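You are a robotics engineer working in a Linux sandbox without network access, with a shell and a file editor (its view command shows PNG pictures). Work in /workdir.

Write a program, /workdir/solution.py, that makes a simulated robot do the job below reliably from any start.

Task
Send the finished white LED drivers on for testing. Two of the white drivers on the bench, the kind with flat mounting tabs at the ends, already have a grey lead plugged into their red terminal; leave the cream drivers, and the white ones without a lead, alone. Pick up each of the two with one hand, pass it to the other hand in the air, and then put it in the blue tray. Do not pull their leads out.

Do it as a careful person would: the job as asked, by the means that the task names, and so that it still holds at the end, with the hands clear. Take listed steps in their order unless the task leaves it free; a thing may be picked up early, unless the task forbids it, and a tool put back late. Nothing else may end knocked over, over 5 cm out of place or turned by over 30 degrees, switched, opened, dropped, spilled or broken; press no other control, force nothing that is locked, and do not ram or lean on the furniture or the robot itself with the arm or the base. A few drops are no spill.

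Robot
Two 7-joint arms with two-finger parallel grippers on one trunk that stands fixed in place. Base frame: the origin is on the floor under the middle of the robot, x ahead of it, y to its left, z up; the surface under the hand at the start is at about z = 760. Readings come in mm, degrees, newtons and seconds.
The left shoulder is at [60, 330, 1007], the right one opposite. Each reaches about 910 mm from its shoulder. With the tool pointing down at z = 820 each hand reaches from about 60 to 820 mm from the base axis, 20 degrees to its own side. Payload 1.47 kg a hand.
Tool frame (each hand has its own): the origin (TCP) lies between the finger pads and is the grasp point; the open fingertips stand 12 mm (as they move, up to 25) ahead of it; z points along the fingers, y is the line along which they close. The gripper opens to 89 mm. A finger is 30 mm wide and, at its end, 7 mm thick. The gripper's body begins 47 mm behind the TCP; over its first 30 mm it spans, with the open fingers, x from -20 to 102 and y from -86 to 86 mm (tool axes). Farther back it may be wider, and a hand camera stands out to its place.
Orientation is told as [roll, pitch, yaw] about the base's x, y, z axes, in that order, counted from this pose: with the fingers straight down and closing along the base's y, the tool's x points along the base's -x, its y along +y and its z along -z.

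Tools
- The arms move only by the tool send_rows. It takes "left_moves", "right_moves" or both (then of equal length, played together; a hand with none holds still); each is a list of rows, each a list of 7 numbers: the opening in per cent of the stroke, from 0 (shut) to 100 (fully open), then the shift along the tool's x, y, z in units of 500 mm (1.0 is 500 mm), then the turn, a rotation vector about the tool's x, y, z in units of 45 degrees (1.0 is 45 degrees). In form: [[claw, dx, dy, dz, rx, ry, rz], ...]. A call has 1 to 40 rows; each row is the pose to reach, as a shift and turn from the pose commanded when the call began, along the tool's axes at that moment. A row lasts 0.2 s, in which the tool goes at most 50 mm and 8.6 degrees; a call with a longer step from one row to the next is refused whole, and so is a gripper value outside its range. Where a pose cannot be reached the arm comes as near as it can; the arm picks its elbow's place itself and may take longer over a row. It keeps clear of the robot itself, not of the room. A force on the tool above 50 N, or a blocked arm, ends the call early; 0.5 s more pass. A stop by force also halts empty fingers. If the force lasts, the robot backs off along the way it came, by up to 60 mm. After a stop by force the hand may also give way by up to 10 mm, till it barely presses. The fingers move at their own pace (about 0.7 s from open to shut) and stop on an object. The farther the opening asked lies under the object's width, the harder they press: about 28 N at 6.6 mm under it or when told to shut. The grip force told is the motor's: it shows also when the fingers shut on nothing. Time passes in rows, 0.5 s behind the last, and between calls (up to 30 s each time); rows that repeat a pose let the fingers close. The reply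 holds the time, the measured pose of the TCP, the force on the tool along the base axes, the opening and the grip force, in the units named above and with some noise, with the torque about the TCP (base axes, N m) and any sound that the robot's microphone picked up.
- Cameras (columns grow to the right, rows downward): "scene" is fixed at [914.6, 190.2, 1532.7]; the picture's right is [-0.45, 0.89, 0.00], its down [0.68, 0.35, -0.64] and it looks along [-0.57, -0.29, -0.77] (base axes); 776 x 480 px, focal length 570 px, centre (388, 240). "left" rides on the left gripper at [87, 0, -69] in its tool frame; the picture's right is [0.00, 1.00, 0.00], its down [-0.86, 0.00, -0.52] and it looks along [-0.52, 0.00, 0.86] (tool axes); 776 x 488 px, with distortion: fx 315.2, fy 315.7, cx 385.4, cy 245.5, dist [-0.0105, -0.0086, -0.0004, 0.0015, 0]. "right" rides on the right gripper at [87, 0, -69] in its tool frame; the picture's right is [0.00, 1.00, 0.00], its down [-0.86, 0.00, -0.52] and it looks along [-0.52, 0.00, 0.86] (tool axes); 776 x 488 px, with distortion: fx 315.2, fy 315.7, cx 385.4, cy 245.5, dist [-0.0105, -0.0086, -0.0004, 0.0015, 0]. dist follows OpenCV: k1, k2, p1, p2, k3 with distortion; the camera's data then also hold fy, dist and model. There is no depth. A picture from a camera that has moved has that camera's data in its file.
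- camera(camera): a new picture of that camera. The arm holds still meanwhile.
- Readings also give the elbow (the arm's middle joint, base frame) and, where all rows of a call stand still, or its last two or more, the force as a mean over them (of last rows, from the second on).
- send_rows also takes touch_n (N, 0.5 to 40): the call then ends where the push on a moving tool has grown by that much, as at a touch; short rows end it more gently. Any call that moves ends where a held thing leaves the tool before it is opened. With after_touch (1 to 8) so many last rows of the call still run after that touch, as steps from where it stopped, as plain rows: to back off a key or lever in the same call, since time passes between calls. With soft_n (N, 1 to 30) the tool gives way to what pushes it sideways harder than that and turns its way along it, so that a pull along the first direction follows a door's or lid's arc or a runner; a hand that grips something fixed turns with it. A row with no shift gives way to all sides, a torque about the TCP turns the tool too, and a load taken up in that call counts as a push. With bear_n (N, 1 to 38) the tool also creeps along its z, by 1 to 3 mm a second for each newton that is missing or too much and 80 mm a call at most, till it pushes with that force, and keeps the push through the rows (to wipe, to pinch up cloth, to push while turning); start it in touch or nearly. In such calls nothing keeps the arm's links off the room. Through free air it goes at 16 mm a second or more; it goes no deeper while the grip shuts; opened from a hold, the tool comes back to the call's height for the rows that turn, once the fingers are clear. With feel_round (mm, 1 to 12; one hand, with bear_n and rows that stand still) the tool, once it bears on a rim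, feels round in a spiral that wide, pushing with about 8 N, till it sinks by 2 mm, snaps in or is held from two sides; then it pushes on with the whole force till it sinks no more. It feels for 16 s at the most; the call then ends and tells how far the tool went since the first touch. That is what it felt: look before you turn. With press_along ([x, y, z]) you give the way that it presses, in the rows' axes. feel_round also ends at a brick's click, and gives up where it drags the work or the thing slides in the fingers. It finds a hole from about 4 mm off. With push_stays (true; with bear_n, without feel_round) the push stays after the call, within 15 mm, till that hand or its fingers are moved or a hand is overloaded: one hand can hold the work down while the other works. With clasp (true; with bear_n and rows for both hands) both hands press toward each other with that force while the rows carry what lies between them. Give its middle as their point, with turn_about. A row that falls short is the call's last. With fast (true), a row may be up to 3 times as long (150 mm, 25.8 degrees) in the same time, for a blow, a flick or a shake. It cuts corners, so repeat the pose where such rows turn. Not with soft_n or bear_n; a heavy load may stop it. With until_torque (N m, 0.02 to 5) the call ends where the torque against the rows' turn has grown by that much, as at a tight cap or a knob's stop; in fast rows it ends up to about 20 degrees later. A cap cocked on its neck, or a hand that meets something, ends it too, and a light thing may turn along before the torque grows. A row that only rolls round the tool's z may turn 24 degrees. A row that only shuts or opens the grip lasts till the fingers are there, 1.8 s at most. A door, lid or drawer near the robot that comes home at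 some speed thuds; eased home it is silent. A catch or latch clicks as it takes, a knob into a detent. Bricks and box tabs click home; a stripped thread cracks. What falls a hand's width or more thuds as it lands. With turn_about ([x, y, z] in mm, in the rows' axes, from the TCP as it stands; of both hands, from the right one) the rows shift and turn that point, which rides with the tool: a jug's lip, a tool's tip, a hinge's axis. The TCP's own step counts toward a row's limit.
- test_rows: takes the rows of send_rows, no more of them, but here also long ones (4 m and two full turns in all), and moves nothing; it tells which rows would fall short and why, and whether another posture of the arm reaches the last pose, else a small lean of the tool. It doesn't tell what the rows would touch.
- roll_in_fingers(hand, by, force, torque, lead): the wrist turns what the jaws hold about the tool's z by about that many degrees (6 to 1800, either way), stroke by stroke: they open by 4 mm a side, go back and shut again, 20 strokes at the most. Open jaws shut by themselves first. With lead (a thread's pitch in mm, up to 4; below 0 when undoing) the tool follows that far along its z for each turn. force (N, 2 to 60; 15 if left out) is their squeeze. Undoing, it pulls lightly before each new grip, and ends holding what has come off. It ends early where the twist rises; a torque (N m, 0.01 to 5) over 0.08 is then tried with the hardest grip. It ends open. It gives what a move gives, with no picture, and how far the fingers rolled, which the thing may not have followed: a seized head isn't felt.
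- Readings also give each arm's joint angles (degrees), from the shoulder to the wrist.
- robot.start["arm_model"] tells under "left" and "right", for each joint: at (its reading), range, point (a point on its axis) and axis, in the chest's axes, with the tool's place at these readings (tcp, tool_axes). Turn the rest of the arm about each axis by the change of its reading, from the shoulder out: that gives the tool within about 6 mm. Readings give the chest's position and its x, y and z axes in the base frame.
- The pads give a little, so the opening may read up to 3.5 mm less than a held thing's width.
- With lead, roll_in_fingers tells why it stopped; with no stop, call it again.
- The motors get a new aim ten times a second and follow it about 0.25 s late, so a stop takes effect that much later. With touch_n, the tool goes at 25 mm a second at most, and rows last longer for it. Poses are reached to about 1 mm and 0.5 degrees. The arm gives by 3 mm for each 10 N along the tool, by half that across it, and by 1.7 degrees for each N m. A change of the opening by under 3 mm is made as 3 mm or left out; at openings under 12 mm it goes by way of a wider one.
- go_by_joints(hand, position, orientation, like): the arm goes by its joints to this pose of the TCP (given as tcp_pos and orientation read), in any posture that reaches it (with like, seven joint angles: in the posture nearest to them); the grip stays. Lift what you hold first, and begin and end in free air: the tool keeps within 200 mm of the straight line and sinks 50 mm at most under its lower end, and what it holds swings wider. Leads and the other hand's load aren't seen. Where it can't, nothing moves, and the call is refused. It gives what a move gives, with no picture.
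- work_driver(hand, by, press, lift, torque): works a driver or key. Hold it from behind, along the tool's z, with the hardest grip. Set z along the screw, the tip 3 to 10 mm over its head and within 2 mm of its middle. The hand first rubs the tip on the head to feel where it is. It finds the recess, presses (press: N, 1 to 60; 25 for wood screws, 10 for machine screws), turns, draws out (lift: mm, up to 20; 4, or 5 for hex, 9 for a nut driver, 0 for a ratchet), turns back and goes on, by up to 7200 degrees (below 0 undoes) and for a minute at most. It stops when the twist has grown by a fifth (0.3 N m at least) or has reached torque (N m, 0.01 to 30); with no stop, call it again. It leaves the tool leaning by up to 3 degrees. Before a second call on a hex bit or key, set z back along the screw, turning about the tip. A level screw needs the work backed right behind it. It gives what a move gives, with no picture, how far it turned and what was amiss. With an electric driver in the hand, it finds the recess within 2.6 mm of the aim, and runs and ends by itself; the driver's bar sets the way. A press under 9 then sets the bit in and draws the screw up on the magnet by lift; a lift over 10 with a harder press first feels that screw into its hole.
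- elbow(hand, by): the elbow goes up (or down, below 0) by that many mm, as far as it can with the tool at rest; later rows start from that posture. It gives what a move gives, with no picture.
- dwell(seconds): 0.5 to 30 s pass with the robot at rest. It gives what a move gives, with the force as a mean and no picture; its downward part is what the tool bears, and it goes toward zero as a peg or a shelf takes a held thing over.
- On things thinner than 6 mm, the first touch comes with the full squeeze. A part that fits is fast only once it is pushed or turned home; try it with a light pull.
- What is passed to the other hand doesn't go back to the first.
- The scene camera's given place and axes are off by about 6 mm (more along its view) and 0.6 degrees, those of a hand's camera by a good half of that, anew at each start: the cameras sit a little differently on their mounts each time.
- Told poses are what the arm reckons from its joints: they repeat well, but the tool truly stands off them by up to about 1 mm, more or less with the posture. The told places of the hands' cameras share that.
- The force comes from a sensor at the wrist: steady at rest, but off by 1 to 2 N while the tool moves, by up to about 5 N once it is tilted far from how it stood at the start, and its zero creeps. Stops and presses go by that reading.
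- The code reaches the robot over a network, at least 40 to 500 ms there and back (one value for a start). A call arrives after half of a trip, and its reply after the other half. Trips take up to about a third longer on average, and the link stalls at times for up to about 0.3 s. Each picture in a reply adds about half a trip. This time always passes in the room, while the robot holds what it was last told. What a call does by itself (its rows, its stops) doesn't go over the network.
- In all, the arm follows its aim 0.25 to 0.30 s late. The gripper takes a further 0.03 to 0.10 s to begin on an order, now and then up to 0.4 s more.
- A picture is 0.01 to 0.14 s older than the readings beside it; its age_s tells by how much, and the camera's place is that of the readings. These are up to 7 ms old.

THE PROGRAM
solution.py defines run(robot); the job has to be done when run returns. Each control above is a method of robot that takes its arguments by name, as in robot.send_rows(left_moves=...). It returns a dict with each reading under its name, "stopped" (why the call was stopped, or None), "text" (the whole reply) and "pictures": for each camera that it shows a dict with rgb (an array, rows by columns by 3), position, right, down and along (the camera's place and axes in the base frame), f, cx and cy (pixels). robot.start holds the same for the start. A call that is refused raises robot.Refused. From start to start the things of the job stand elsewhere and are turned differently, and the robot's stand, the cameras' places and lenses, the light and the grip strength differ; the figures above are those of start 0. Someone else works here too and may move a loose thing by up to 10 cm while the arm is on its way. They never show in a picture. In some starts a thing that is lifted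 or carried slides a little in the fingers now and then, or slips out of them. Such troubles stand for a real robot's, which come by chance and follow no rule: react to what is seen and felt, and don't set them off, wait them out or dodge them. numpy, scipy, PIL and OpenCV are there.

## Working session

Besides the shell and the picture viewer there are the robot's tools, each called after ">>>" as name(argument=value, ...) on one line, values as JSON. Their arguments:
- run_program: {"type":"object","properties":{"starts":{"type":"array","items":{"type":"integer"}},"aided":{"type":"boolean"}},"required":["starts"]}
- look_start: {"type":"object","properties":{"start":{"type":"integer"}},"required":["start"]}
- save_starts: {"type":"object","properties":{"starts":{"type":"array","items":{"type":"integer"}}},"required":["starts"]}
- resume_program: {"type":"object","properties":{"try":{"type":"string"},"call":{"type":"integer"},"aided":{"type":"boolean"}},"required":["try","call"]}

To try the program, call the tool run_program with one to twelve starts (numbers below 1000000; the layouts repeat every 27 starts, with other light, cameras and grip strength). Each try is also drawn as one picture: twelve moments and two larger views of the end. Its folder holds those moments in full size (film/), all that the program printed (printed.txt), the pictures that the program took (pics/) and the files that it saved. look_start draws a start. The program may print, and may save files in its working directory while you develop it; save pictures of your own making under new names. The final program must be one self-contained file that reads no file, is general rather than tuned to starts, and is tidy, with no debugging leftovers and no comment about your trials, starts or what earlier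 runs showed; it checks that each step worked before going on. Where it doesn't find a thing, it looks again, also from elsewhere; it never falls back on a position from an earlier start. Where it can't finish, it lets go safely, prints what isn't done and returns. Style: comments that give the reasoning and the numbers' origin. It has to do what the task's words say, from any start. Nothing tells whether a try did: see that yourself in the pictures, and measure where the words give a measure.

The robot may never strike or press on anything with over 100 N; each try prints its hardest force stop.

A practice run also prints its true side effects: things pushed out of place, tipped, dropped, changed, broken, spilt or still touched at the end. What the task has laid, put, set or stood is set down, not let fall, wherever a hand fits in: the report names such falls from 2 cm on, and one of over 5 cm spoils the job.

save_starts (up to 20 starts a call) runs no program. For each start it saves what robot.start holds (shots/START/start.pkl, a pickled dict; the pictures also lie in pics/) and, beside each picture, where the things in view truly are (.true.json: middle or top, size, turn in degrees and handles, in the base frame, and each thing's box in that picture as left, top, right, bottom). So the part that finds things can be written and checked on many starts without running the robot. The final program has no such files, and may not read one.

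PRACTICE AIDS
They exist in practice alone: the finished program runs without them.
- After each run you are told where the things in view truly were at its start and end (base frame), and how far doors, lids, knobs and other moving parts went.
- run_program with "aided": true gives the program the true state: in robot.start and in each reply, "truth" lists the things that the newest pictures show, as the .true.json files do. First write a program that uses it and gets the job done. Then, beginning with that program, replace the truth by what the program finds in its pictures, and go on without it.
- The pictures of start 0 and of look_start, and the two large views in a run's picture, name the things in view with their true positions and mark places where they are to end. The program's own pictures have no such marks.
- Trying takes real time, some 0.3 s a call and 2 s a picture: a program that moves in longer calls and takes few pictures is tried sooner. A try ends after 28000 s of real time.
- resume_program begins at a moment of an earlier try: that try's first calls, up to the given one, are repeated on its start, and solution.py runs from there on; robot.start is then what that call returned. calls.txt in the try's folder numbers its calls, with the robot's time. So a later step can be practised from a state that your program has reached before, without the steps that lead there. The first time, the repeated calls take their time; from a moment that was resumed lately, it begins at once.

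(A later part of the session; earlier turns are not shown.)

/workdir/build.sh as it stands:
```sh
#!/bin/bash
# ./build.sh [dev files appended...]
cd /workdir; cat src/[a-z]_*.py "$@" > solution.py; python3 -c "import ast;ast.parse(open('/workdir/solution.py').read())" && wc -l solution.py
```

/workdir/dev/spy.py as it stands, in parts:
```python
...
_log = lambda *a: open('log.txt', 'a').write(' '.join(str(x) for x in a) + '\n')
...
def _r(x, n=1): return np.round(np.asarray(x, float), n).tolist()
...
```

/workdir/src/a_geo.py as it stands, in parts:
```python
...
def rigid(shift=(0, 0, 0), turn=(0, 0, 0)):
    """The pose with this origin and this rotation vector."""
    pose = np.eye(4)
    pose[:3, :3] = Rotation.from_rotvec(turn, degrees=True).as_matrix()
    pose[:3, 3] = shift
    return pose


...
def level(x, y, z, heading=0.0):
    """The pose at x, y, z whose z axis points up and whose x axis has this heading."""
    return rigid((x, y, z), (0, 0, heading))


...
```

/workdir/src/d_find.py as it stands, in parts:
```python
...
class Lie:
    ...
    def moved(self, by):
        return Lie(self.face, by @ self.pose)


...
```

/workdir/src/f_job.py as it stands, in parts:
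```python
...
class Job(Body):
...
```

```bash
cd /workdir; cat src/c_face.py src/d_find.py
```

```text
# ------------------------------------------------------------------ the drivers
# A driver's own frame lies in the middle of its housing: x points to the end with the red
# terminal, z out of the printed top, and the lead runs off along -y. All its sizes here were
# measured in rectified close-ups.


def contrast(tone, step, fine):
    """The edges and ink of a rectified picture, capped so that no strong edge outvotes the rest."""
    return np.tanh((blur(tone, fine / step) - blur(tone, 3 * fine / step)) / 0.07)


def standard(values):
    """Centred and of length 1, so that the dot product of two is their correlation."""
    return unit(values - values.mean())


class Face:
    """A flat face of a driver, drawn from its outline and its blocks of print."""

    HALF = 48  # half the side of the square that it is drawn on
    DOT = 0.25  # mm to a pixel of the drawing
    ROUGH = (2.0, 1.6)  # mm to a pixel, and of blur, for searching

    def __init__(self, place, grip, outline, ink):
        self.place = place  # in the driver's frame, z out of the face
        self.grip = grip  # the pose, in the driver's frame, of a tool that comes from this side
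        self.height = 2 * np.linalg.norm(place[:3, 3])  # over the bench when this face is up
        self.outline = np.array(outline, float)
        shade = np.full(grid(self.HALF, self.HALF, self.DOT).shape[:2], 0.7, np.float32)
        inside = np.zeros(shade.shape, np.uint8)
        self._fill(shade, outline, 1.0)  # white plastic, brighter than the shade round it
        self._fill(inside, outline, 1)
        for x0, x1, y0, y1, grey in ink:
            self._fill(shade, [(x0, y0), (x1, y0), (x1, y1), (x0, y1)], grey)
        self.tone = np.log(blur(shade, 0.6 / self.DOT))
        self.area = cv2.dilate(inside, np.ones((17, 17))).astype(np.float32)  # with a rim of 2 mm

    def _fill(self, image, corners, value):
        cv2.fillPoly(image, [np.round((np.array(corners) + self.HALF) / self.DOT).astype(np.int32)], value)

    def _drawn(self, points, step, fine):
        """The contrast that the face should show at a grid of its points, and where that counts."""
        at = ((points[..., :2] + self.HALF) / self.DOT).astype(np.float32)
        tone, area = (cv2.remap(image, at, None, cv2.INTER_LINEAR, borderMode=cv2.BORDER_REPLICATE)
                      for image in (self.tone, self.area))
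        return contrast(tone, step, fine), area > 0.5

    def _stencil(self, points):
        """A function that scores this face at every place of a rough picture, as drawn at these points."""
        wanted, area = self._drawn(points, *self.ROUGH)
        wanted[area], wanted[~area] = standard(wanted[area]), 0
        area, grain = area.astype(np.float32), 0.03 * area.sum()  # keeps a bare surface from scoring
        return lambda top: cv2.filter2D(top, -1, wanted) / np.sqrt(cv2.filter2D(top * top, -1, area) + grain)

    def _rough(self, view, points):
        return contrast(view.sample(view.tone, points), *self.ROUGH) * view.sees(points)

    def search(self, view, height, most=4):
        """Rough poses of this face lying level at a height: the best matches over all headings."""
        ground, square = view.ground(height, self.ROUGH[0]), grid(self.HALF, self.HALF, self.ROUGH[0])
        top = self._rough(view, ground)
        headings = np.arange(0, 360, 6)  # half a step moves a driver's end by one pixel
        scores = [self._stencil(apply(level(0, 0, 0, -heading), square))(top) for heading in headings]
        best, which = np.max(scores, axis=0), np.argmax(scores, axis=0)
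        rows, columns = np.nonzero((best == cv2.dilate(best, np.ones((15, 15)))) & (best > 0.35))
        order = np.argsort(-best[rows, columns])[:most]
        return [level(*ground[r, c], headings[which[r, c]]) for r, c in zip(rows[order], columns[order])]

    def shifted(self, poses, view):
        """For each pose that shows this face to the view: its best score within 20 mm, and the pose there."""
        half = abs(self.outline).max(axis=0) + 4
        stencil, points = self._stencil(grid(*half, self.ROUGH[0])), grid(*half + 20, self.ROUGH[0])
        near = (abs(points) <= 20).all(axis=2)
        for pose in poses:
            if unit(view.pose[:3, 3] - pose[:3, 3]) @ pose[:3, 2] > 0.4:  # at a flatter angle print blurs
                scores = stencil(self._rough(view, apply(pose, points)))[near]
                yield scores.max(), pose @ rigid(points[near][scores.argmax()])

    def compare(self, view, fine):
        """The drawing as a vector, and a function that gives the view's like vector for a pose."""
        step = 0.8 * fine
        points = grid(*(abs(self.outline).max(axis=0) + 7), step)
        wanted, area = self._drawn(points, step, fine)

        def seen(pose):
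            return standard(contrast(view.sample(view.tone, apply(pose, points)), step, fine)[area])

        return standard(wanted[area]), seen

    def fit(self, pose, view):
        """Aligns the face with the view, by Gauss-Newton steps from a pose right to about 3 mm.

        Returns the pose, and the correlation between drawing and picture there.
        """
        probes = [rigid(move[:3], move[3:]) for move in 0.4 * np.eye(6)]
        for fine in (1.6, 0.9):
            wanted, seen = self.compare(view, fine)
            for _ in range(12):
                now = seen(pose)
                slopes = np.column_stack([(seen(pose @ probe) - now) / 0.4 for probe in probes])
                move = np.linalg.solve(slopes.T @ slopes + 1e-4 * np.eye(6), slopes.T @ (wanted - now))
                pose = pose @ rigid(move[:3], move[3:])
                if abs(move).max() < 0.05:
                    break
            match = float(seen(pose) @ wanted)
            if match < 0.5:
                break
        return pose, match


# Ink is given as x from, x to, y from, y to, and brightness with white as 1.
# The two grips lie side by side: 33 mm leaves 3 mm between fingers 30 mm wide, and the finger at
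# x = 11 ends 5 mm short of the lead. Fingertips reach 23 mm past the TCP, so from 14.5 mm they
# stop 2 mm short of the far face. The hand's camera is over the end away from the lead.
LABEL = Face(
    rigid((0, 0, 10.5)), frame((-1, 0, 0), (0, 0, -1), (11, 0, 14.5)),
    [(-30.2, -17.5), (18, -17.5), (18, 0), (30.2, 0), (30.2, 17.5), (-18, 17.5), (-18, 0), (-30.2, 0)],
    [(-1.4, 20.3, 4.3, 9.1, 0.52), (0.2, 18.8, 10.4, 15.3, 0.65), (22.5, 28.7, 5.9, 12.8, 0.55),  # rating, maker, code
     (-15.7, -6.8, 10.2, 13.7, 0.82), (-15.8, -7.6, 3.9, 7.1, 0.82), (-28.8, -15.8, -10.6, -6.5, 0.8),  # signs
     (-14.7, 15.3, -2.6, -0.4, 0.85), (-8.3, 15.3, -11.6, -3.4, 0.89), (-18, 15.4, -15.5, -13.5, 0.76)])  # small print
PLATE = Face(
    rigid((0, 0, -10.5), (0, 180, 0)), frame((-1, 0, 0), (0, 0, 1), (-22, 0, -14.5)),
    [(-40, 18.5), (-40, 2), (-34.5, 2), (-34.5, -2), (-40, -2), (-40, -11.5), (-34.5, -18.5),
     (40, -18.5), (40, -2), (34.5, -2), (34.5, 2), (40, 2), (40, 11.5), (34.5, 18.5)],
    [(-24, -18, -9, 10, 0.77), (-12, -5.4, -2.6, 4.6, 0.73), (-3, 20, -4, 5.5, 0.91)])  # date, code, lot
FACES = LABEL, PLATE
HOUSING = box((-40, 40), (-18.5, 18.5), (-10.5, 10.5))  # round the housing and its tabs


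def trace_lead(pose, view):
    """Follows a cable from the red terminal of a driver at this pose.

    Returns how clearly the weakest quarter of it stands out (a step in log brightness), and its
    course in the driver's frame. The lead is stiff, so a parabola describes it.
    """
    along = np.linspace(0.1, 0.9, 40)
    slant, bend = (a.reshape(-1, 1) for a in np.meshgrid(np.arange(-45, 46, 2.5), np.arange(-30, 31, 2.5)))
    courses = np.stack(np.broadcast_arrays(33 + slant * along + bend * along ** 2, -14 - 94 * along, 0.0), axis=-1)
    points = apply(pose, courses.reshape(-1, 1, 3) + np.outer(np.arange(-4, 4.1), (1, 0, 0)))
    points = points.reshape(len(courses), -1, 3)
    profiles = view.sample(view.tone, points).reshape(len(courses), 4, -1, 9).mean(axis=2)
    # Second differences answer to a line of 4 mm, but not to the even slope of a shadow.
    lines = abs(2 * profiles[..., 2:-2] - profiles[..., :-4] - profiles[..., 4:]).max(axis=2) / 2
    clear = np.where(view.sees(points).all(axis=1), lines.min(axis=1), 0)
    return float(clear.max()), courses[np.argmax(clear)]


class Lie:
    """How a driver lies: its pose, and the face that it shows."""

    def __init__(self, face, pose):
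        self.face, self.pose = face, pose
        self.centre, self.top = pose[:3, 3], pose @ face.place
        self.tilt = np.degrees(np.arccos(np.clip(self.top[2, 2], -1, 1)))

    def away(self, other):
        return np.linalg.norm(self.centre - other.centre)

    def moved(self, by):
        return Lie(self.face, by @ self.pose)


class Sighting(Lie):
    """A driver as one view shows it."""

    def __init__(self, face, rough, view):
        """Fits the face from a rough pose of it."""
        fitted, self.match = face.fit(rough, view)
        pose = fitted @ inverse(face.place)
        # One view tells the distance only by the size: to a pixel, which is 5 per cent at 300 mm.
        # Within that the driver is taken to rest on the bench, and it never lies under it.
        sight = pose[:3, 3] - view.pose[:3, 3]
        to_bench = (BENCH - 1 - apply(pose, HOUSING)[:, 2].min()) / sight[2]
        super().__init__(face, rigid(sight * min(to_bench, np.linalg.norm(sight) / 6000)) @ pose)
        self.view = view
        # A face correlates with its drawing at 0.8 to 0.9, at about 0.65 where a wall shades or
        # partly hides it; other things stay under 0.55.
        self.real, self.likely = self.match > 0.68, self.match > 0.58
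        self.lead, self.course = trace_lead(self.pose, view) if self.likely else (0.0, None)
        self.wired = self.lead > 0.05  # a cable gives 0.06 to 0.2, bare or scratched bench up to 0.03


def distinct(sightings):
    """The best sighting of each driver, wired ones first. Centres lie a housing's width apart at least."""
    drivers = []
    for sighting in sorted((s for s in sightings if s.real), key=lambda s: (not s.wired, -s.match)):
        if all(sighting.away(known) > 30 for known in drivers):
            drivers.append(sighting)
    return drivers


def sight_level(views, faces=FACES, lifts=(0,)):
    """Sightings of drivers that lie about level with one of these faces up, this far above the bench."""
    return [Sighting(face, rough, view) for view, face, lift in itertools.product(views, faces, lifts)
            for rough in face.search(view, BENCH + face.height + lift)]


def sight_tilted(view, point, headings):
    """Sightings of a driver in any attitude, with its centre near a point.

    The stiff lead cannot point into the bench, so the driver can only be rolled lead upward.
    """
    poses = [level(*point, heading) @ rigid(turn=(0, pitch, 0)) @ rigid(turn=(-roll, 0, 0))
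             for heading in headings for pitch in (-22, 0, 22) for roll in range(0, 181, 18)]
    tries = [(score, face, rough) for face in FACES
             for score, rough in face.shifted([pose @ face.place for pose in poses], view)]
    return [Sighting(face, rough, view) for _, face, rough in sorted(tries, key=lambda t: -t[0])[:5]]


def sight_near(lie, view):
    """The best sighting of a driver that should lie about like this."""
    seen = [Sighting(lie.face, lie.top, view)]
    if seen[0].match < 0.8:
        seen += sight_tilted(view, lie.centre, heading_of(lie.pose) + np.arange(-30, 31, 10))
    return max(seen, key=lambda s: s.match)


def sight_load(face, load, tool, view):
    """The pose of a held driver in the tool's frame, sought round this one; None if it is not seen."""
    wanted, seen = face.compare(view, 1.1)

    def slid(by):  # the jaws leave it free only to shift along x and z and to pitch about y
        return rigid((by[0], 0, by[1]), (0, by[2], 0)) @ load

    def miss(by):
        return -seen(tool @ slid(by) @ face.place) @ wanted

    first = min(itertools.product(range(-10, 11, 2), range(-4, 17, 2), (-12, 0, 12)), key=miss)
    best = refine(miss, first, (1, 1, 4))
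    return slid(best) if -miss(best) > 0.45 else None  # in the hand's shade it matches at 0.55 to 0.85


# ------------------------------------------------------------------ the tray
# Its frame lies on the bench under its middle, with x along the longer side.

TRAY_HALF = np.array([100.0, 75.0])  # at the rim, outside; measured as the drivers were
TRAY_RIM, TRAY_FLOOR = 40.0, 3.0
TRAY_HULL = np.vstack([box((inset - x, x - inset), (inset - y, y - inset), (z,))
                       for x, y in (TRAY_HALF - (4, 0), TRAY_HALF - (0, 4))  # rounded corners
                       for z, inset in ((0, 3), (TRAY_RIM, 0))])  # the walls lean out by 3 mm


def outside_tray(tray, points):
    """How far the points lie outside the tray's outline, seen from above; below 0 is inside."""
    return (abs(apply(inverse(tray), points)[..., :2]) - TRAY_HALF).max(axis=-1)


def tray_evidence(view):
    """For each pixel: 1 for the tray's blue, -1 for other things, 0 where the hand may hide it."""
    _, green, blue = np.moveaxis(np.log(blur(view.rgb, 1.0) + 10), 2, 0)
    cast = np.median((blue - green)[view.tone >= np.percentile(view.tone, 90)])  # the brightest tenth is white
    # Log blue over green is 0.25 or more on the tray, and 0.1 at most on the bench and the teal floor.
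    evidence = np.clip((blue - green - cast - 0.17) / 0.06, -1, 1)
    hidden = evidence[int(view.centre[1] + 0.08 * view.focal[1]):]  # from the fingertips' row down
    hidden[hidden < 0] = 0
    return evidence


def find_tray(views, guess=None):
    """The tray's pose, or None if the views don't show it (near the guess, if there is one)."""
    evidence = [tray_evidence(view) for view in views]
    if guess is None:
        step = 5.0
        ground = apply(level(500, 0, BENCH + TRAY_RIM / 2), grid(450, 750, step))  # all that the arms reach
        votes = sum(view.sample(e, ground) * view.sees(ground) for view, e in zip(views, evidence))
        votes = np.clip(votes, -1, 1).astype(np.float32)
        headings = np.arange(0, 180, 10)
        outs = [outside_tray(level(0, 0, 0, heading), grid(160, 160, step)) for heading in headings]
        scores = [cv2.filter2D(votes, -1, (out < 0) - 0.5 * ((out > 10) & (out < 35))) for out in outs]
        which, row, column = np.unravel_index(np.argmax(scores), np.shape(scores))
        guess = level(*ground[row, column, :2], BENCH, headings[which])

    def outlines(place):
        for view, e in zip(views, evidence):
            corners = view.pixels(apply(level(place[0], place[1], BENCH, place[2]), TRAY_HULL))
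            hull = np.round(cv2.convexHull(corners) * 16).astype(np.int32)
            yield e, cv2.fillConvexPoly(np.zeros(e.shape, np.uint8), hull, 255, cv2.LINE_AA, 4)

    place = refine(lambda at: -sum(np.vdot(e, inside) for e, inside in outlines(at)),
                   (*guess[:2, 3], heading_of(guess)), (10, 10, 6))

    # The outline must be blue but for what lies in it, and a band round it must not be.
    blue = other = beyond = 0
    for e, inside in outlines(place):
        band = cv2.dilate(inside, np.ones((27, 27))) > cv2.dilate(inside, np.ones((11, 11)))
        blue += (e[inside > 0] > 0).sum()
        other += (e[inside > 0] < 0).sum()
        beyond += (e[band] > 0).sum()
    if blue > 5000 and other < 0.5 * blue and beyond < 0.015 * blue:
        return level(place[0], place[1], BENCH, place[2])
    return None


# ------------------------------------------------------------------ free room


def finger_room(face, tips_only=False):
    """Points that the open fingers take up, in the driver's frame, with 2 mm to spare.

    They stand from 22 to 29 mm off its middle at the tips, and to 38 mm at the height of a rim.
    """
    points = grid(17, 31 if tips_only else 40, 2.0).reshape(-1, 3)
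    return points[abs(points[:, 1]) > 19] + (face.grip[0, 3], 0, 0)


def on_wall(tray, points):
    return abs(outside_tray(tray, points) + 3) < 4  # from the rim's outside to the wall's foot


def crowding(poses, seen, view, tray):
    """How much would be in the way of this driver, and of the fingers beside it, at each pose."""
    step = 2.0
    ground = view.ground(BENCH + 5, step)
    tone = view.sample(view.tone, ground)
    busy = np.maximum(abs(contrast(tone, step, 1.4)) - 0.25, 0)  # edges, less the grain
    # What is under half as bright as the bench, and not the tray, is the floor or some dark thing.
    busy[(tone < np.percentile(view.tone, 90) - 0.8) & (outside_tray(tray, ground) > 0)] = 1
    if view is seen.view:  # the driver, its shadow and its lead go along, so they are not in the way
        own = np.zeros(view.tone.shape, np.uint8)
        cv2.fillConvexPoly(own, cv2.convexHull(view.pixels(apply(seen.pose, HOUSING * 1.12))).astype(np.int32), 1)
        cable = np.vstack([seen.course - (7, 0, 0), seen.course[::-1] + (7, 0, 0)])
        cv2.fillPoly(own, [view.pixels(apply(seen.pose, cable)).astype(np.int32)], 1)
        busy[view.sample(own, ground) > 0] = 0
    busy[~view.sees(ground)] = 1
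    busy[on_wall(tray, ground)] = 5

    def under(points):
        at = np.array([(apply(pose, points) - ground[0, 0])[:, :2] / step for pose in poses], np.float32)
        return cv2.remap(busy.astype(np.float32), at, None, cv2.INTER_LINEAR, borderValue=1).mean(axis=1)

    return 2 * under(finger_room(seen.face)) + under(grid(41, 19, 2.0).reshape(-1, 3)) + 0.2 * under(seen.course)
```

```bash
cd /workdir; cat src/e_arms.py
```

```text
# ------------------------------------------------------------------ the arms

DOWN = np.diag([-1.0, 1.0, -1.0, 1.0])  # the tool at orientation [0, 0, 0]
CARRY = BENCH + 190  # TCP height for travel: what hangs from the hand clears the stacks, 125 mm tall
REACH = 665.0  # from under the shoulder: at that height the upright tool gets to 690 mm, less a grip's offset

# Openings in per cent of the 89 mm stroke.
SHUT_ON = 35  # 31 mm: 5 mm under a driver's width presses with about 18 N
NARROW = 15  # 13 mm: both fingertips fit on a driver's top
BESIDE = 50  # 44.5 mm: 4 mm to spare on each side, yet narrow enough to get between loose leads
WIDE = 62  # 55 mm, for the pass in the air, where nothing is in the way
HELD_WIDTH = (33.5, 39.0)  # a driver reads 35.5 to 37 mm; more means that something else is caught too


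class Trouble(Exception):
    """A step has not worked."""


class DeadEnd(Trouble):
    """A step has not worked, and it has used up its own ways of trying again."""


def upright(x, y, z, yaw):
    """The tool pointing straight down."""
    return level(x, y, z, yaw) @ DOWN


def back(pose, distance):
    """The tool's pose drawn back along its fingers."""
    return pose @ rigid((0, 0, -distance))


def raised(pose, height):
    """The pose moved straight up or down to this height."""
    return rigid((0, 0, height - pose[2, 3])) @ pose


def yaw_and_lean(pose):
    """Splits a tool's orientation into a yaw while it points down, and then a lean from there."""
    axis = np.cross((0, 0, -1), pose[:3, 2])
    lean = unit(axis) * np.degrees(np.arctan2(np.linalg.norm(axis), -pose[2, 2]))
    return heading_of(rigid(turn=-lean) @ pose @ DOWN), lean


class Arm:
    """One arm: its readings, its camera and what it holds."""

    def __init__(self, name, side):
        self.name, self.side = name, side
        self.camera = Camera()
        self.opening = 100
        self.load = None  # the pose of a held driver in the tool's frame
        self.face = None  # the face of it that is turned to this hand

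    def read(self, reply):
        self.pose = rigid(reply[self.name + "_tcp_pos"])
        self.pose[:3, :3] = Rotation.from_euler("xyz", reply[self.name + "_orientation"], degrees=True).as_matrix()
        self.pose = self.pose @ DOWN
        self.width = reply[self.name + "_gripper_width"]
        self.joints = np.array(reply[self.name + "_joint angles"])
        self.wrist = self.joints[6]

    @property
    def gripping(self):
        return HELD_WIDTH[0] < self.width < HELD_WIDTH[1]

    def from_shoulder(self, point):
        """The way from the shoulder to a point, seen from above: ahead, and inward."""
        return np.array([point[0] - 60, 330 - self.side * point[1]])

    def reaches(self, point, spare=0):
        return np.linalg.norm(self.from_shoulder(point)) < REACH - spare

    def toward(self, point):
        """The x and y nearest to the point that the hand reaches."""
        way = self.from_shoulder(point)
        ahead, inward = way * min(1, REACH / np.linalg.norm(way))
        return 60 + ahead, self.side * (330 - inward)

    def twist(self, point, yaw):
        """About the angle of the last joint for this yaw at this point; it turns to 175 either way."""
        ahead, inward = self.from_shoulder(point)
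        return self.side * yaw + np.degrees(np.arctan2(inward, ahead)) - 181

    def yaw_for(self, point, twist):
        return self.side * (twist - self.twist(point, 0))

    def arrived(self, goal):
        gap, angle = apart(self.pose, goal)
        return gap < 3 and angle < 2.5  # poses are reached to about 1 mm and 0.5 degrees

    def path(self, goal):
        """A straight way to the goal that turns the wrist within its range.

        Returns the pose as a function of the share done, and the way's length and turn.
        """
        begin, end = self.pose[:3, 3], goal[:3, 3]
        (yaw0, lean0), (yaw1, lean1) = yaw_and_lean(self.pose), yaw_and_lean(goal)
        if min(begin[2], end[2]) < CARRY - 10:  # among the things on the bench, never the long way round
            yaw1 += 360 * round((yaw0 - yaw1) / 360)
        else:
            wrist = self.wrist + self.twist(end, yaw1) - self.twist(begin, yaw0)
            yaw1 -= self.side * 360 * round(wrist / 360)

        def pose_at(share):
            return (rigid(begin + share * (end - begin), lean0 + share * (lean1 - lean0))
                    @ upright(0, 0, 0, yaw0 + share * (yaw1 - yaw0)))

        return pose_at, np.linalg.norm(end - begin), np.hypot(yaw1 - yaw0, np.linalg.norm(lean1 - lean0))


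class Body:
    """Moves the two arms, and notices when a move fails or a held driver is gone."""

    def __init__(self, robot):
        self.robot = robot
        self.arms = Arm("left", 1), Arm("right", -1)
        self.read(robot.start)

    def read(self, reply):
        for arm in self.arms:
            arm.read(reply)
        for arm in self.arms:
            if arm.load is not None and arm.width < HELD_WIDTH[0]:
                arm.load = None
                raise Trouble(f"the driver slipped out of the {arm.name} hand")

    def look(self, arm):
        return View(self.robot.camera(camera=arm.name)["pictures"][arm.name], arm.camera)

    def order(self, control, **arguments):
        """Works one of the robot's controls. Tells why the move was stopped, if so."""
        try:
            reply = control(**arguments)
        except self.robot.Refused as refusal:
            raise Trouble(f"a move was refused ({refusal})") from refusal
        self.read(reply)
        return reply["stopped"]

    def grip(self, arm, opening):
        arm.opening = opening
        self.order(self.robot.send_rows, **{arm.name + "_moves": [[opening, 0, 0, 0, 0, 0, 0]] * 3})

    def unwind(self, arm):
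        """Brings the arm back to its middle posture, with the tool upright in free air.

        Joints 1 and 3 lie nearly in line and creep against each other as the arm moves. Near their
        stops they can no longer swing the elbow, which has to bridge the gap in the wrist's range.
        """
        if abs(arm.joints[[0, 2]]).max() > 50:
            self.order(self.robot.go_by_joints, hand=arm.name, position=arm.pose[:3, 3].tolist(),
                       orientation=[0, 0, yaw_and_lean(arm.pose)[0]], like=[0, 0, 0, *arm.joints[3:].tolist()])

    def move(self, goals, **manner):
        """Takes each arm to its goal. Tells whether a touch (see touch_n) ended the move."""
        for _ in range(2):  # a second go after a stop for no lasting reason, or to make up a shortfall
            stopped = self.follow(goals, **manner)
            if stopped and "as much as was asked" in stopped:
                return True
            short = [arm for arm, goal in goals.items() if not arm.arrived(goal)]
            if not short:
                return False
            if stopped and "left the tool" not in stopped:
                break
        raise Trouble(f"the {short[0].name} arm did not get where it should ({stopped or 'out of reach'})")

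    def follow(self, goals, pace=35.0, **manner):
        """Sends the rows to the goals, each of at most this many mm. Tells why they were stopped, if so."""
        paths = {arm: arm.path(goal) for arm, goal in goals.items()}
        # A row may turn by 8.6 degrees, and a call's rotation vectors must stay under half a turn.
        count = int(np.ceil(max(max(length / pace, turn / 7.5, 1) for _, length, turn in paths.values())))
        shares = np.append(np.arange(1, count + 1) / count, 1.0)
        for part in np.array_split(shares, -(-len(shares) // 22)):
            rows = {}
            for arm, (pose_at, _, _) in paths.items():
                steps = [inverse(pose_at(part[0] - 1 / count)) @ pose_at(share) for share in part]
                rows[arm.name + "_moves"] = [[arm.opening, *(s[:3, 3] / 500).tolist(), *(turn_of(s) / 45).tolist()]
                                             for s in steps]
            stopped = self.order(self.robot.send_rows, **rows, **manner)
            if stopped:
                return stopped
        return None
```

```bash
cd /workdir; cat src/f_job.py; cat dev/sab.py; cat dev/spy.py
```

```text
# ------------------------------------------------------------------ the job

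PASS = BENCH + 220  # TCP height of the pass: the lead hangs down by 140 mm, over a rim 40 mm high
OVERVIEW = 110  # from this far over its grip the camera sees a driver, its lead and the room round it
CLOSE = 48  # from this far it sees the place to 2 mm, and the fingertips are still 25 mm clear
MISHAPS = 12  # as many are put up with for each driver: slips come by chance, also several in a row


def lying(face):
    """The pose of a driver on the plane z = 0 with this face up."""
    return rigid((0, 0, 10.5), (0, 0, 0) if face is LABEL else (0, 180, 0))


class Driver:
    """One of the two drivers that are to be sent on."""

    def __init__(self, lie, hand):
        self.lie = lie  # as it was last seen, or as it should lie now
        self.hand = hand  # the arm that last dealt with it
        self.lost = False  # it has to be looked for
        self.last_spot = lie.centre[:2]  # where that search begins
        self.passed = False
        self.laid = False  # set down in the tray by the hand that it was passed to
        self.done = False  # and seen lying there since
        self.mishaps = 0


class Job(Body):
    def __init__(self, robot):
        super().__init__(robot)
        self.drivers = []
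        self.tray = None
        self.giver, self.taker = self.arms
        self.meeting = None  # x and y of the pass

    def other(self, arm):
        return self.arms[arm is self.arms[0]]

    # ---- looking

    def survey(self, spots):
        """Looks at a spot of the bench with each of these arms, from three sides."""
        views = {arm: [] if arm.camera.pairs else [self.look(arm)] for arm in spots}
        for arm in spots:
            if arm.load is None:
                arm.opening = 100  # wide open, the fingers hide least
        twists = (-155, -65, 25)
        for twist in twists if min(arm.wrist for arm in spots) < -65 else twists[::-1]:
            self.move({arm: upright(*spot, PASS, arm.yaw_for(spot, twist)) for arm, spot in spots.items()})
            for arm in spots:
                views[arm].append(self.look(arm))
        for arm in spots:
            if not arm.camera.calibrated:
                arm.camera.calibrate(views[arm])
        return [view for arm in spots for view in views[arm][-3:]]

    def sweeps(self):
        """Views of the bench, from further places each time that more are asked for.

        Each shows some 250 mm round its spot; up to x = 590 the hand keeps off the cartons at the back.
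        """
        for x, y in ((520, 200), (590, 330), (450, 450), (420, 170)):
            yield self.survey({arm: (x, arm.side * y) for arm in self.arms})

    def find_all(self):
        """Finds the tray and the two wired drivers, and shares the work out between the hands."""
        views, wired = [], []
        for fresh in self.sweeps():
            views += fresh
            self.tray = find_tray(views)
            wired = [s for s in distinct(sight_level(views, [LABEL])) if s.wired]
            if len(wired) < 2:
                wired = [s for s in distinct(sight_level(views, lifts=(0, 20))) if s.wired]
            if len(wired) >= 2 and self.tray is not None and all(arm.camera.calibrated for arm in self.arms):
                break
        if self.tray is None or not wired:
            raise DeadEnd("the blue tray was not found" if wired else "no wired white driver was found")
        wired = sorted(wired, key=lambda s: -s.lead)[:2]
        x, y, _ = np.mean([s.centre for s in wired], axis=0)
        self.giver, self.taker = self.arms[::1 if y > self.tray[1, 3] else -1]
        # The drivers lie well in from the bench's edge, so what slips in a pass there stays on the bench.
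        self.meeting = np.clip(x, 480, 595), 60 * self.taker.side
        # The one nearer the tray goes first, so that the other is not carried over it.
        wired.sort(key=lambda s: np.linalg.norm(s.centre - self.tray[:3, 3]))
        self.drivers = [Driver(s, self.giver) for s in wired]

    def tell_apart(self, driver, sightings):
        """Of these sightings, the wired one nearest to where this driver was, leaving out the other driver."""
        wired = [s for s in distinct(sightings) if s.wired]
        for other in self.drivers:
            nearest = min(wired, key=other.lie.away, default=None)
            if other is not driver and not other.lost and nearest and nearest.away(other.lie) < 30:
                wired.remove(nearest)
        return min(wired, key=driver.lie.away, default=None)

    def recognise(self, driver, view):
        """Notes how a driver lies in a view that should show it. Tells whether it does."""
        seen = sight_near(driver.lie, view)
        if not seen.real:  # someone may have moved it
            seen = self.tell_apart(driver, sight_level([view])) or seen
        if seen.likely:
            driver.lie = seen
        return seen.likely

    def look_again(self, arm, driver):
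        """Looks at the driver under the hand; from a second side too, as glare can blind one view."""
        if self.recognise(driver, self.look(arm)):
            return
        here, above = arm.pose, raised(arm.pose, PASS)
        self.move({arm: above})
        self.move({arm: above @ rigid(turn=(0, 0, np.copysign(90, arm.side * arm.wrist)))})
        if not self.recognise(driver, self.look(arm)):
            raise Trouble("the driver is not where it was")
        self.move({arm: above})
        self.move({arm: here}, touch_n=5)

    def update_tray(self, views, guess=None):
        """Takes over the tray's pose as these views show it. Tells by how far it has moved, or None."""
        tray = find_tray(views, guess)
        if tray is None:
            return None
        if apart(tray, self.tray)[1] > 90:  # it looks the same turned end for end
            tray = tray @ level(0, 0, 0, 180)
        for driver in self.drivers:
            if driver.laid:  # it goes where the tray goes
                driver.lie = driver.lie.moved(tray @ inverse(self.tray))
        moved, self.tray = apart(tray, self.tray)[0], tray
        return moved

    def find_again(self, driver):
        """Looks for a lost driver, first round the place where it was lost and then all over the bench."""
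        spot = np.clip(driver.last_spot, (450, -450), (590, 450))
        near = self.survey({self.arms[bool(spot[1] < 0)]: spot})
        for views in itertools.chain([near], self.sweeps()):
            self.update_tray(views)
            for lifts in ((0,), (18, 36)):  # on the bench, or else propped up on something
                seen = self.tell_apart(driver, sight_level(views, lifts=lifts))
                if seen:
                    driver.lie, driver.lost = seen, False
                    driver.done = driver.laid = driver.laid and self.in_tray(driver)
                    return
        raise DeadEnd("it was lost and could not be found again")

    def in_tray(self, driver):
        """Whether it lies within the walls and under the rim."""
        return (outside_tray(self.tray, apply(driver.lie.pose, HOUSING)).max() < 2
                and driver.lie.centre[2] < BENCH + TRAY_RIM - 10)

    def feel_load(self, arm, view):
        """Notes how the driver sits in the hand now: it may have slid in the fingers."""
        load = sight_load(arm.face, arm.load, arm.pose, view)
        if load is not None:
            arm.load = load

    # ---- picking up

    def rise(self, arm):
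        if arm.pose[2, 3] < CARRY - 5:
            self.move({arm: raised(arm.pose, CARRY)})

    def parking(self, arm):
        """Out to its own side, where the other arm can pass it; with a load, well over the bench."""
        if arm.load is not None:
            return upright(self.meeting[0], arm.side * 120, PASS, 180)
        return upright(400, arm.side * 400, PASS + 20, 180)

    def park(self, arm):
        if apart(arm.pose, self.parking(arm))[0] > 5:
            self.rise(arm)
            self.move({arm: self.parking(arm)})
        self.unwind(arm)

    def grasp_of(self, lie):
        """The tool's pose for gripping a driver as it lies."""
        top = lie.top
        if lie.tilt < 7:  # one view gives tilt to 4 degrees and height to 3 mm: within that, it lies flat
            flat = BENCH + lie.face.height + (TRAY_FLOOR if outside_tray(self.tray, lie.centre) < 0 else 0)
            top = level(*top[:2, 3], top[2, 3] if top[2, 3] > flat + 4 else flat, heading_of(top))
        return top @ inverse(lie.face.place) @ lie.face.grip

    def hover(self, arm, driver):
        """Brings the open hand upright over a driver, by looking and correcting in turn."""
        def over():
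            grasp = self.grasp_of(driver.lie)
            return upright(*grasp[:3, 3] + (0, 0, OVERVIEW), yaw_and_lean(grasp)[0])

        arm.opening = BESIDE
        for _ in range(4):
            goal = over()
            if np.linalg.norm(goal[:2, 3] - arm.pose[:2, 3]) > 60 or apart(goal, arm.pose)[1] > 45:
                self.rise(arm)
                self.move({arm: raised(goal, max(CARRY, goal[2, 3]))})
            self.move({arm: goal}, touch_n=5)
            self.look_again(arm, driver)
            gap, angle = apart(goal, over())
            if gap < 15 and angle < 12:
                return
        raise Trouble("the driver does not keep its place")

    def take(self, arm, driver, slack):
        """Lowers the fingers beside a driver and shuts them. Tells whether they hold it.

        A shallow grip would let it pivot out, so they must get within slack of the full depth.
        """
        aim = self.grasp_of(driver.lie)
        if self.move({arm: back(aim, CLOSE)}, touch_n=4):
            return False
        self.recognise(driver, self.look(arm))  # this only refines the aim: touch and grip will tell the rest
        grasp = self.grasp_of(driver.lie)
        gap, angle = apart(aim, grasp)
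        if gap > 12 or angle > 15:
            return False
        for distance in (30, 0):  # into line first, then straight down
            if self.move({arm: back(grasp, distance)}, touch_n=3):
                break
        short = -apply(inverse(grasp), arm.pose[:3, 3])[2]
        if short < slack:
            if short > 1:
                self.move({arm: back(arm.pose, 1)})  # off what the fingers have touched
            self.grip(arm, SHUT_ON)
            if arm.gripping:
                arm.face, arm.load = driver.lie.face, rigid((0, 0, short)) @ inverse(driver.lie.face.grip)
                return True
            self.grip(arm, BESIDE)
        self.move({arm: back(grasp, CLOSE)})
        return False

    def slide(self, arm, driver, least):
        """Slides a driver to freer room at least this far away, with the fingertips pressed on its top."""
        seen = driver.lie
        # A longer way has to be clearly better: the lead sweeps along, over whatever lies there.
        shifts = [s for s in grid(45, 45, 3.0).reshape(-1, 3) if least < np.linalg.norm(s) < 45]
        costs = crowding([rigid(s) @ seen.pose for s in shifts], seen, seen.view, self.tray)
        shift = rigid(shifts[np.argmin(costs + 0.003 * np.linalg.norm(shifts, axis=1))])
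        press = upright(*seen.top[:3, 3] + (0, 0, 25), yaw_and_lean(arm.pose)[0])  # nearly shut fingers stand out 25 mm
        arm.opening = NARROW
        self.move({arm: back(press, 25)}, touch_n=4)
        if self.move({arm: back(press, -10)}, touch_n=3):
            self.follow({arm: shift @ arm.pose}, pace=4.0, bear_n=5)  # the pads hold better than the bench
            driver.lie = seen.moved(shift)
        self.move({arm: back(arm.pose, 25)})

    def pick(self, arm, driver):
        """Takes a driver off the bench and lifts it; where a finger finds no room, makes some first."""
        driver.hand = arm
        self.park(self.other(arm))
        hindered, slid = None, False  # how it lay when the fingers last failed to get it
        for attempt in range(14):
            self.hover(arm, driver)
            lie = driver.lie
            # Fingertips that went down astride the tray's wall would lift the tray as well.
            cramped = on_wall(self.tray, apply(lie.pose, finger_room(lie.face, tips_only=slid))).any()
            slid = cramped or (hindered is not None and lie.away(hindered) < 8)
            hindered = None if slid else lie
            if slid:
                self.slide(arm, driver, least=6 + 2 * attempt)
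            elif self.take(arm, driver, slack=3.5 + 0.5 * attempt):
                self.rise(arm)
                return
        raise DeadEnd("the fingers found no room beside it")

    # ---- passing and setting down

    def hand_over(self, driver):
        """Passes the driver in the air, with the hands level and face to face.

        Each hand grips its own end from its own face, so the taker's grip is as deep as the giver's.
        """
        giver, taker, (x, y) = self.giver, self.taker, self.meeting
        offer = frame((1, 0, 0), (0, -giver.side, 0), (x, y, PASS))  # the cameras point away from the trunk
        other_face = PLATE if giver.face is LABEL else LABEL
        beside = giver.face.grip[0, 3] - other_face.grip[0, 3]
        taker.opening = WIDE
        self.move({giver: upright(x, y + giver.side * 60, PASS, 180),
                   taker: upright(x, y + taker.side * 250, PASS, 180)})
        self.move({giver: offer, taker: offer @ rigid((beside, 0, 100), (180, 0, 0))})
        self.feel_load(giver, self.look(giver))
        depth = apply(giver.load, other_face.grip[:3, 3])[2]
        take = giver.pose @ rigid((beside, 0, depth), (180, 0, 0))
        self.move({taker: back(take, 30)})
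        if self.move({taker: take}, touch_n=5):
            raise Trouble("the taking hand met something")
        self.grip(taker, SHUT_ON)
        if not taker.gripping:
            raise Trouble("the taking hand got no grip")
        taker.load, taker.face = inverse(taker.pose) @ giver.pose @ giver.load, other_face
        giver.load, driver.hand = None, taker
        self.grip(giver, WIDE)
        driver.passed = True
        self.move({giver: back(giver.pose, 100)})
        self.move({arm: self.parking(arm) for arm in self.arms})

    def slots(self, face, second):
        """The two poses of a driver in the tray: across its ends, each lead running along it.

        45 mm from the middle leaves room for a finger at the wall and for the lead's 135 mm. Both
        lie off toward their red ends, by 23 mm together, so that a plug clears the other's tab.
        """
        return [self.tray @ level(0, 0, TRAY_FLOOR, heading) @ lying(face) @ rigid((15 if second else 8, 45, 0))
                for heading in (90, 270)]

    def view_tray(self, arm, yaw):
        """A view of the whole tray from above, looking about for it if it has been moved."""
        self.rise(arm)
        for _ in range(3):
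            self.move({arm: upright(*arm.toward(self.tray[:2, 3]), CARRY, yaw)})
            view = self.look(arm)
            moved = self.update_tray([view])
            if moved is None:
                self.update_tray(self.survey({arm: arm.toward(self.tray[:2, 3])}))
            elif moved < 25:  # else part of it may have been out of sight
                return view
        raise Trouble("the tray does not keep its place")

    def place(self, driver):
        """Sets the held driver down in the tray, and makes sure of all that should lie there."""
        arm = self.taker
        inside = [d.lie.centre for d in self.drivers if d is not driver and self.in_tray(d)]

        def cost(slot):  # 80 mm between centres leaves room for a finger; then the least turn of the wrist
            crowd = sum(max(0, 80 - np.linalg.norm(slot[:3, 3] - centre)) for centre in inside)
            return 10 * crowd + arm.path(raised(slot @ inverse(arm.load), CARRY))[2]

        which = int(np.argmin([cost(slot) for slot in self.slots(arm.face, bool(inside))]))

        def release():
            return self.slots(arm.face, bool(inside))[which] @ inverse(arm.load)

        self.feel_load(arm, self.view_tray(arm, yaw_and_lean(release())[0]))
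        self.move({arm: back(release(), 60)})  # a finger's tips clear the rim by 20 mm
        moved = self.update_tray([self.look(arm)], self.tray)
        if moved is None or moved > 8:
            raise Trouble("the tray is not where it was")
        self.set_down(arm, driver, release())
        driver.laid = True
        view = self.view_tray(arm, yaw_and_lean(arm.pose)[0])
        for each in self.drivers:
            if each.laid:
                each.done = self.recognise(each, view) and self.in_tray(each)
                each.lost, each.last_spot = not each.done, self.tray[:2, 3]
        if not driver.done:
            raise Trouble("the driver is not seen lying in the tray")

    def put_aside(self, arm, driver):
        """Sets the held driver down on bare bench, where both hands reach it."""
        x, _ = self.meeting
        self.rise(arm)
        self.park(self.other(arm))
        self.move({arm: upright(x, 0, PASS, 180)})
        view = self.look(arm)
        self.feel_load(arm, view)
        spots = [p for p in apply(rigid((x, 0, 0)), grid(80, 150, 10.0).reshape(-1, 3))
                 if all(a.reaches(p, 15) for a in self.arms) and outside_tray(self.tray, p) > 40]
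        poses = [level(*p[:2], BENCH, heading) @ lying(arm.face) for p in spots for heading in range(0, 360, 45)]
        release = poses[np.argmin(crowding(poses, driver.lie, view, self.tray))] @ inverse(arm.load)
        self.move({arm: raised(release, CARRY)})
        self.set_down(arm, driver, release)

    def set_down(self, arm, driver, release):
        """Lowers the held driver till it bears, lets go and draws the hand off."""
        for height in (60, 25, -8):  # the last is past its place, so that it is sure to touch
            if self.move({arm: raised(release, release[2, 3] + height)}, **({"touch_n": 2.5} if height < 60 else {})):
                break
        # On a lead it bears 4 mm early. Higher up it would fall off what it has met, so try afresh.
        if arm.pose[2, 3] > release[2, 3] + 12 and driver.mishaps < MISHAPS / 2:
            raise Trouble("something lies where the driver should go")
        driver.lie, arm.load = Lie(arm.face, arm.pose @ arm.load), None
        self.grip(arm, BESIDE)
        self.move({arm: back(arm.pose, CLOSE)})

    # ---- the whole

    def step(self, driver):
        """Does the next thing that this driver needs."""
        giver, taker = self.giver, self.taker
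        if giver.load is not None:
            self.hand_over(driver)
        elif taker.load is not None and driver.passed:
            self.place(driver)
        elif taker.load is not None:  # only fetched, from where the giver could not reach it
            self.put_aside(taker, driver)
        elif driver.lost:
            self.find_again(driver)
        elif taker.reaches(driver.lie.centre) and (driver.passed or not giver.reaches(driver.lie.centre)):
            self.pick(taker, driver)  # once it is passed, it stays the taker's job
        elif giver.reaches(driver.lie.centre):
            driver.passed = False
            self.pick(giver, driver)
        else:
            raise DeadEnd("it lies out of reach")

    def draw_back(self):
        """Gets the hands out of the way: the empty ones first, and those straight back along the fingers."""
        arms = sorted(self.arms, key=lambda arm: arm.load is not None)
        for arm in arms:
            with contextlib.suppress(Trouble):
                if arm.load is None and arm.opening == SHUT_ON:
                    self.grip(arm, BESIDE)
                if arm.load is None and (arm.pose[2, 3] < CARRY - 5 or arm.pose[2, 2] > -0.5):
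                    self.follow({arm: back(arm.pose, 80)})
        for arm in arms:
            with contextlib.suppress(Trouble):
                self.park(arm)

    def let_go(self, driver):
        """On giving up: a held driver is laid on bare bench, or else on whatever is under the hand."""
        for arm in self.arms:
            with contextlib.suppress(Trouble):
                if arm.load is not None:
                    self.put_aside(arm, driver)
            with contextlib.suppress(Trouble):
                if arm.load is not None:
                    self.follow({arm: raised(arm.pose, BENCH)}, touch_n=3)
            arm.load = None
        self.draw_back()

    def deliver(self, driver):
        """Works on a driver till it lies in the tray, or has to be given up."""
        while not driver.done and driver.mishaps < MISHAPS:
            try:
                self.step(driver)
            except Trouble as trouble:
                print(f"Setback: {trouble}.")
                driver.mishaps += MISHAPS if isinstance(trouble, DeadEnd) else 1
                if not driver.lost:
                    driver.last_spot = driver.hand.pose[:2, 3].copy()
                self.draw_back()
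                driver.lost = all(arm.load is None for arm in self.arms)
        if not driver.done:
            self.let_go(driver)


def run(robot):
    job = Job(robot)
    try:
        job.find_all()
    except Trouble as trouble:
        print(f"Setback: {trouble}.")
    for driver in 2 * job.drivers:  # twice, in case the second has disturbed the first
        job.deliver(driver)
    job.draw_back()
    left = 2 - sum(driver.done for driver in job.drivers)
    print(f"Not done: {left} of the two drivers not set down in the tray." if left else "Both drivers lie in the tray.")

SAB = dict(seed=5, giver=1, taker=1, busy=False, count={})
def sabotage(spy, where, reply):
    job = spy.job
    if SAB['busy'] or not job.drivers: return None
    if 'rng' not in SAB: SAB['rng'] = np.random.default_rng([SAB['seed'], int(abs(job.tray[1, 3]))])
    rng = SAB['rng']; d = next((i for i, x in enumerate(job.drivers) if not x.done), None)
    if where == 'hand_over' and job.giver.load is not None and job.taker.load is None: role, arm = 'giver', job.giver
    elif where == 'place>view_tray' and job.taker.load is not None: role, arm = 'taker', job.taker
    else: return None
    n = SAB['count'].get((d, role), 0)
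    if n >= SAB[role]: return None
    SAB['count'][d, role] = n + 1; SAB['busy'] = True
    try:
        job.read(reply); job.park(job.other(arm))
        x = job.meeting[0] + rng.uniform(-20, 25)
        y = rng.uniform(-260, -60) if role == 'giver' else rng.uniform(-330, 60)
        if role == 'giver' or rng.random() < 0.5:
            lean = rng.uniform(40, 80)
            job.move({arm: upright(x, arm.side * 40, PASS, 180)})
            job.follow({arm: rigid((x, y, PASS), (-arm.side * lean, 0, 0)) @ upright(0, 0, 0, 180)})
        else:
            job.follow({arm: upright(x, y, CARRY, rng.uniform(0, 360))})
        _log('SABOTAGE', role, _r(arm.pose[:3, 3]))
        key = arm.name + '_moves'
        spy.r.send_rows(**{key: [[100, 0, 0, 0, 0, 0, 0]] * 2 + [[100, 0, 0, -0.08, 0, 0, 0], [100, 0, 0, -0.16, 0, 0, 0]] + [[100, 0, 0, -0.16, 0, 0, 0]] * 3})
        return spy.r.send_rows(**{key: [[SHUT_ON, 0, 0, 0, 0, 0, 0]] * 4})
    finally:
        SAB['busy'] = False


# ---- DEV ONLY
import pickle, time as _time, traceback
_run = run
_log = lambda *a: open('log.txt', 'a').write(' '.join(str(x) for x in a) + '\n')
_say = print
def print(*a): _log('PRINT', *a); _say(*a)
def _r(x, n=1): return np.round(np.asarray(x, float), n).tolist()
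class Spy:
    def __init__(s, robot): s.r = robot; s.start = robot.start; s.Refused = robot.Refused; s.last = robot.start; s.n = 0; s.calls = 0; s.job = None; s.truth = None
    def where(s): return '>'.join(f.name for f in traceback.extract_stack() if (f.name in vars(Job) or f.name in ('grip',)) and f.name not in ('deliver','step'))
    def camera(s, camera):
        r = s.r.camera(camera=camera); s.calls += 1; s.truth = r.get('truth')
        arm = s.job.arms[camera == 'right']
        pickle.dump(dict(r, state={k: v for k, v in s.last.items() if k not in ('pictures', 'arm_model')}, mount=arm.camera.mount, where=s.where(), tray=s.job.tray), open(f'{s.n:02d}_{camera[0]}.pkl', 'wb'))
        _log(f'#{s.calls} pic {s.n:02d}_{camera[0]}', s.where()); s.n += 1
        return r
    def __getattr__(s, name):
        def call(**k):
            w = s.where(); r = getattr(s.r, name)(**k); s.calls += 1
            if name == 'test_rows': return r
            s.last = r
            hs = [h for h in ('left', 'right') if h + '_moves' in k or k.get('hand') == h]
            _log(f'#{s.calls} t={r["time"]}', name[:4], w, *[f'{h[0]}{_r(r[h+"_tcp_pos"])}{_r(r[h+"_orientation"],0)} w{r[h+"_gripper_width"]} F{_r(r[h+"_force"],0)} J{[int(j) for j in r[h+"_joint angles"]]}'.replace(', ',',').replace('.0,',',').replace('.0]',']') for h in hs], (r['stopped'] or '')[-60:])
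            if 'sabotage' in globals(): r = s.last = sabotage(s, w, r) or r
            return r
        return call
_S = Sighting.__init__
def _si(self, face, rough, view):
    _S(self, face, rough, view)
    if self.match > 0.58:
        ts = [t for t in (SPY.truth or []) if t['name'] == 'wired flanged led driver']
        t = min(ts, key=lambda t: np.linalg.norm(t['centre'] - self.centre), default=None)
        _log('     seen', [k for k, v in globals().items() if v is face][0], _r(self.centre), 'hd', round(heading_of(self.pose)), 'tilt', round(self.tilt), 'm', round(self.match, 2), 'lead', round(self.lead, 2), 'err', t and _r(self.centre - t['centre']))
Sighting.__init__ = _si
_ft = find_tray
def find_tray(views, guess=None):
    t = _ft(views, guess); _log('     tray', None if t is None else (_r(t[:2, 3]), float(round(heading_of(t), 1)))); return t
_sl = sight_load
def sight_load(face, load, tool, view):
    l = _sl(face, load, tool, view); _log('     load', None if l is None else (_r(l[:3, 3]), _r(turn_of(l @ face.grip), 0))); return l
_J = Job.__init__
def _ji(self, robot): SPY.job = self; _J(self, robot)
Job.__init__ = _ji
def run(robot):
    global SPY
    SPY = Spy(robot); t = _time.process_time()
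    try: _run(SPY)
    except Exception: _log(traceback.format_exc()); raise
    _log('END cpu', round(_time.process_time() - t))
```

```bash
cd /workdir; cat > dev/shift.py <<'EOF'

# belief perturbation: as if someone had moved things
_fa = Job.find_all
def _fa2(self):
    _fa(self)
    rng = np.random.default_rng([7, int(abs(self.tray[1, 3]))]); self._rng = rng
    for d in self.drivers:
        a = rng.uniform(0, 2*np.pi); r = rng.uniform(40, 100); c = d.lie.centre.copy()
        d.lie = d.lie.moved(rigid(c + (r*np.cos(a), r*np.sin(a), 0), (0, 0, rng.uniform(-25, 25))) @ rigid(-c))
        _log('SHIFT driver', _r(c), '->', _r(d.lie.centre))
    a = rng.uniform(0, 2*np.pi); r = rng.uniform(50, 100)
    self.tray = rigid((r*np.cos(a), r*np.sin(a), 0)) @ self.tray @ level(0, 0, 0, rng.uniform(-25, 25))
    _log('SHIFT tray', _r(self.tray[:3, 3]))
Job.find_all = _fa2
EOF
./build.sh dev/spy.py dev/shift.py; cat dev/ev.py | head -40
```

```text
1238 solution.py
import sys,re
# compact event view: ev.py run [first_call last_call]
run=sys.argv[1]; lo=int(sys.argv[2]) if len(sys.argv)>2 else 0; hi=int(sys.argv[3]) if len(sys.argv)>3 else 9999
out=[];n=0;pic='';where=''
for l in open(f'/workdir/runs/{run}/log.txt'):
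    l=l.rstrip(); m=re.match(r'#(\d+) ',l)
    if m: n=int(m[1])
    if not lo<=n<=hi: continue
    p=l.split()
    if m and p[1]=='pic': pic,where=p[2],p[3] if len(p)>3 else ''
    elif m:
        w=p[3]
        if w.endswith('grip') and 'pick' in w: out.append(f'#{n}grip{p[5]}')
        elif w.endswith('slide') and (not out or not out[-1].endswith('slide')): out.append(f'#{n}slide')
        elif 'tool got' in l and 'pick' in w: out.append(f'#{n}touch')
        elif w.endswith('grip') and ('hand_over' in w or 'set_down' in w): out.append(f'#{n}{w.split(">")[-2]}')
    elif p[0]=='seen':
        if 'find_all' in where: continue
        g=re.match(r'\s+seen (\w)\w+ \[(.*?)\] hd (\S+) tilt (\S+) m (\S+) lead (\S+) err (.*)',l)
        try: e=eval(g[7]); e=round(sum(x*x for x in e)**.5)
        except Exception: e='-'
        if 'survey' in where and (e=='-' or e>60 or float(g[5])<0.62): continue
        out.append(f'{pic}:{g[1]}t{g[4]}m{g[5][2:]}l{g[6][2:]}e{e}')
    elif p[0] in('SABOTAGE','PRINT'): out.append('\n'+f'#{n} '+l[:90].replace('PRINT ','').replace('Setback: the ',''))
    elif p[0] not in('tray','load','END'): out.append('\n'+l)
print(' '.join(out))
```

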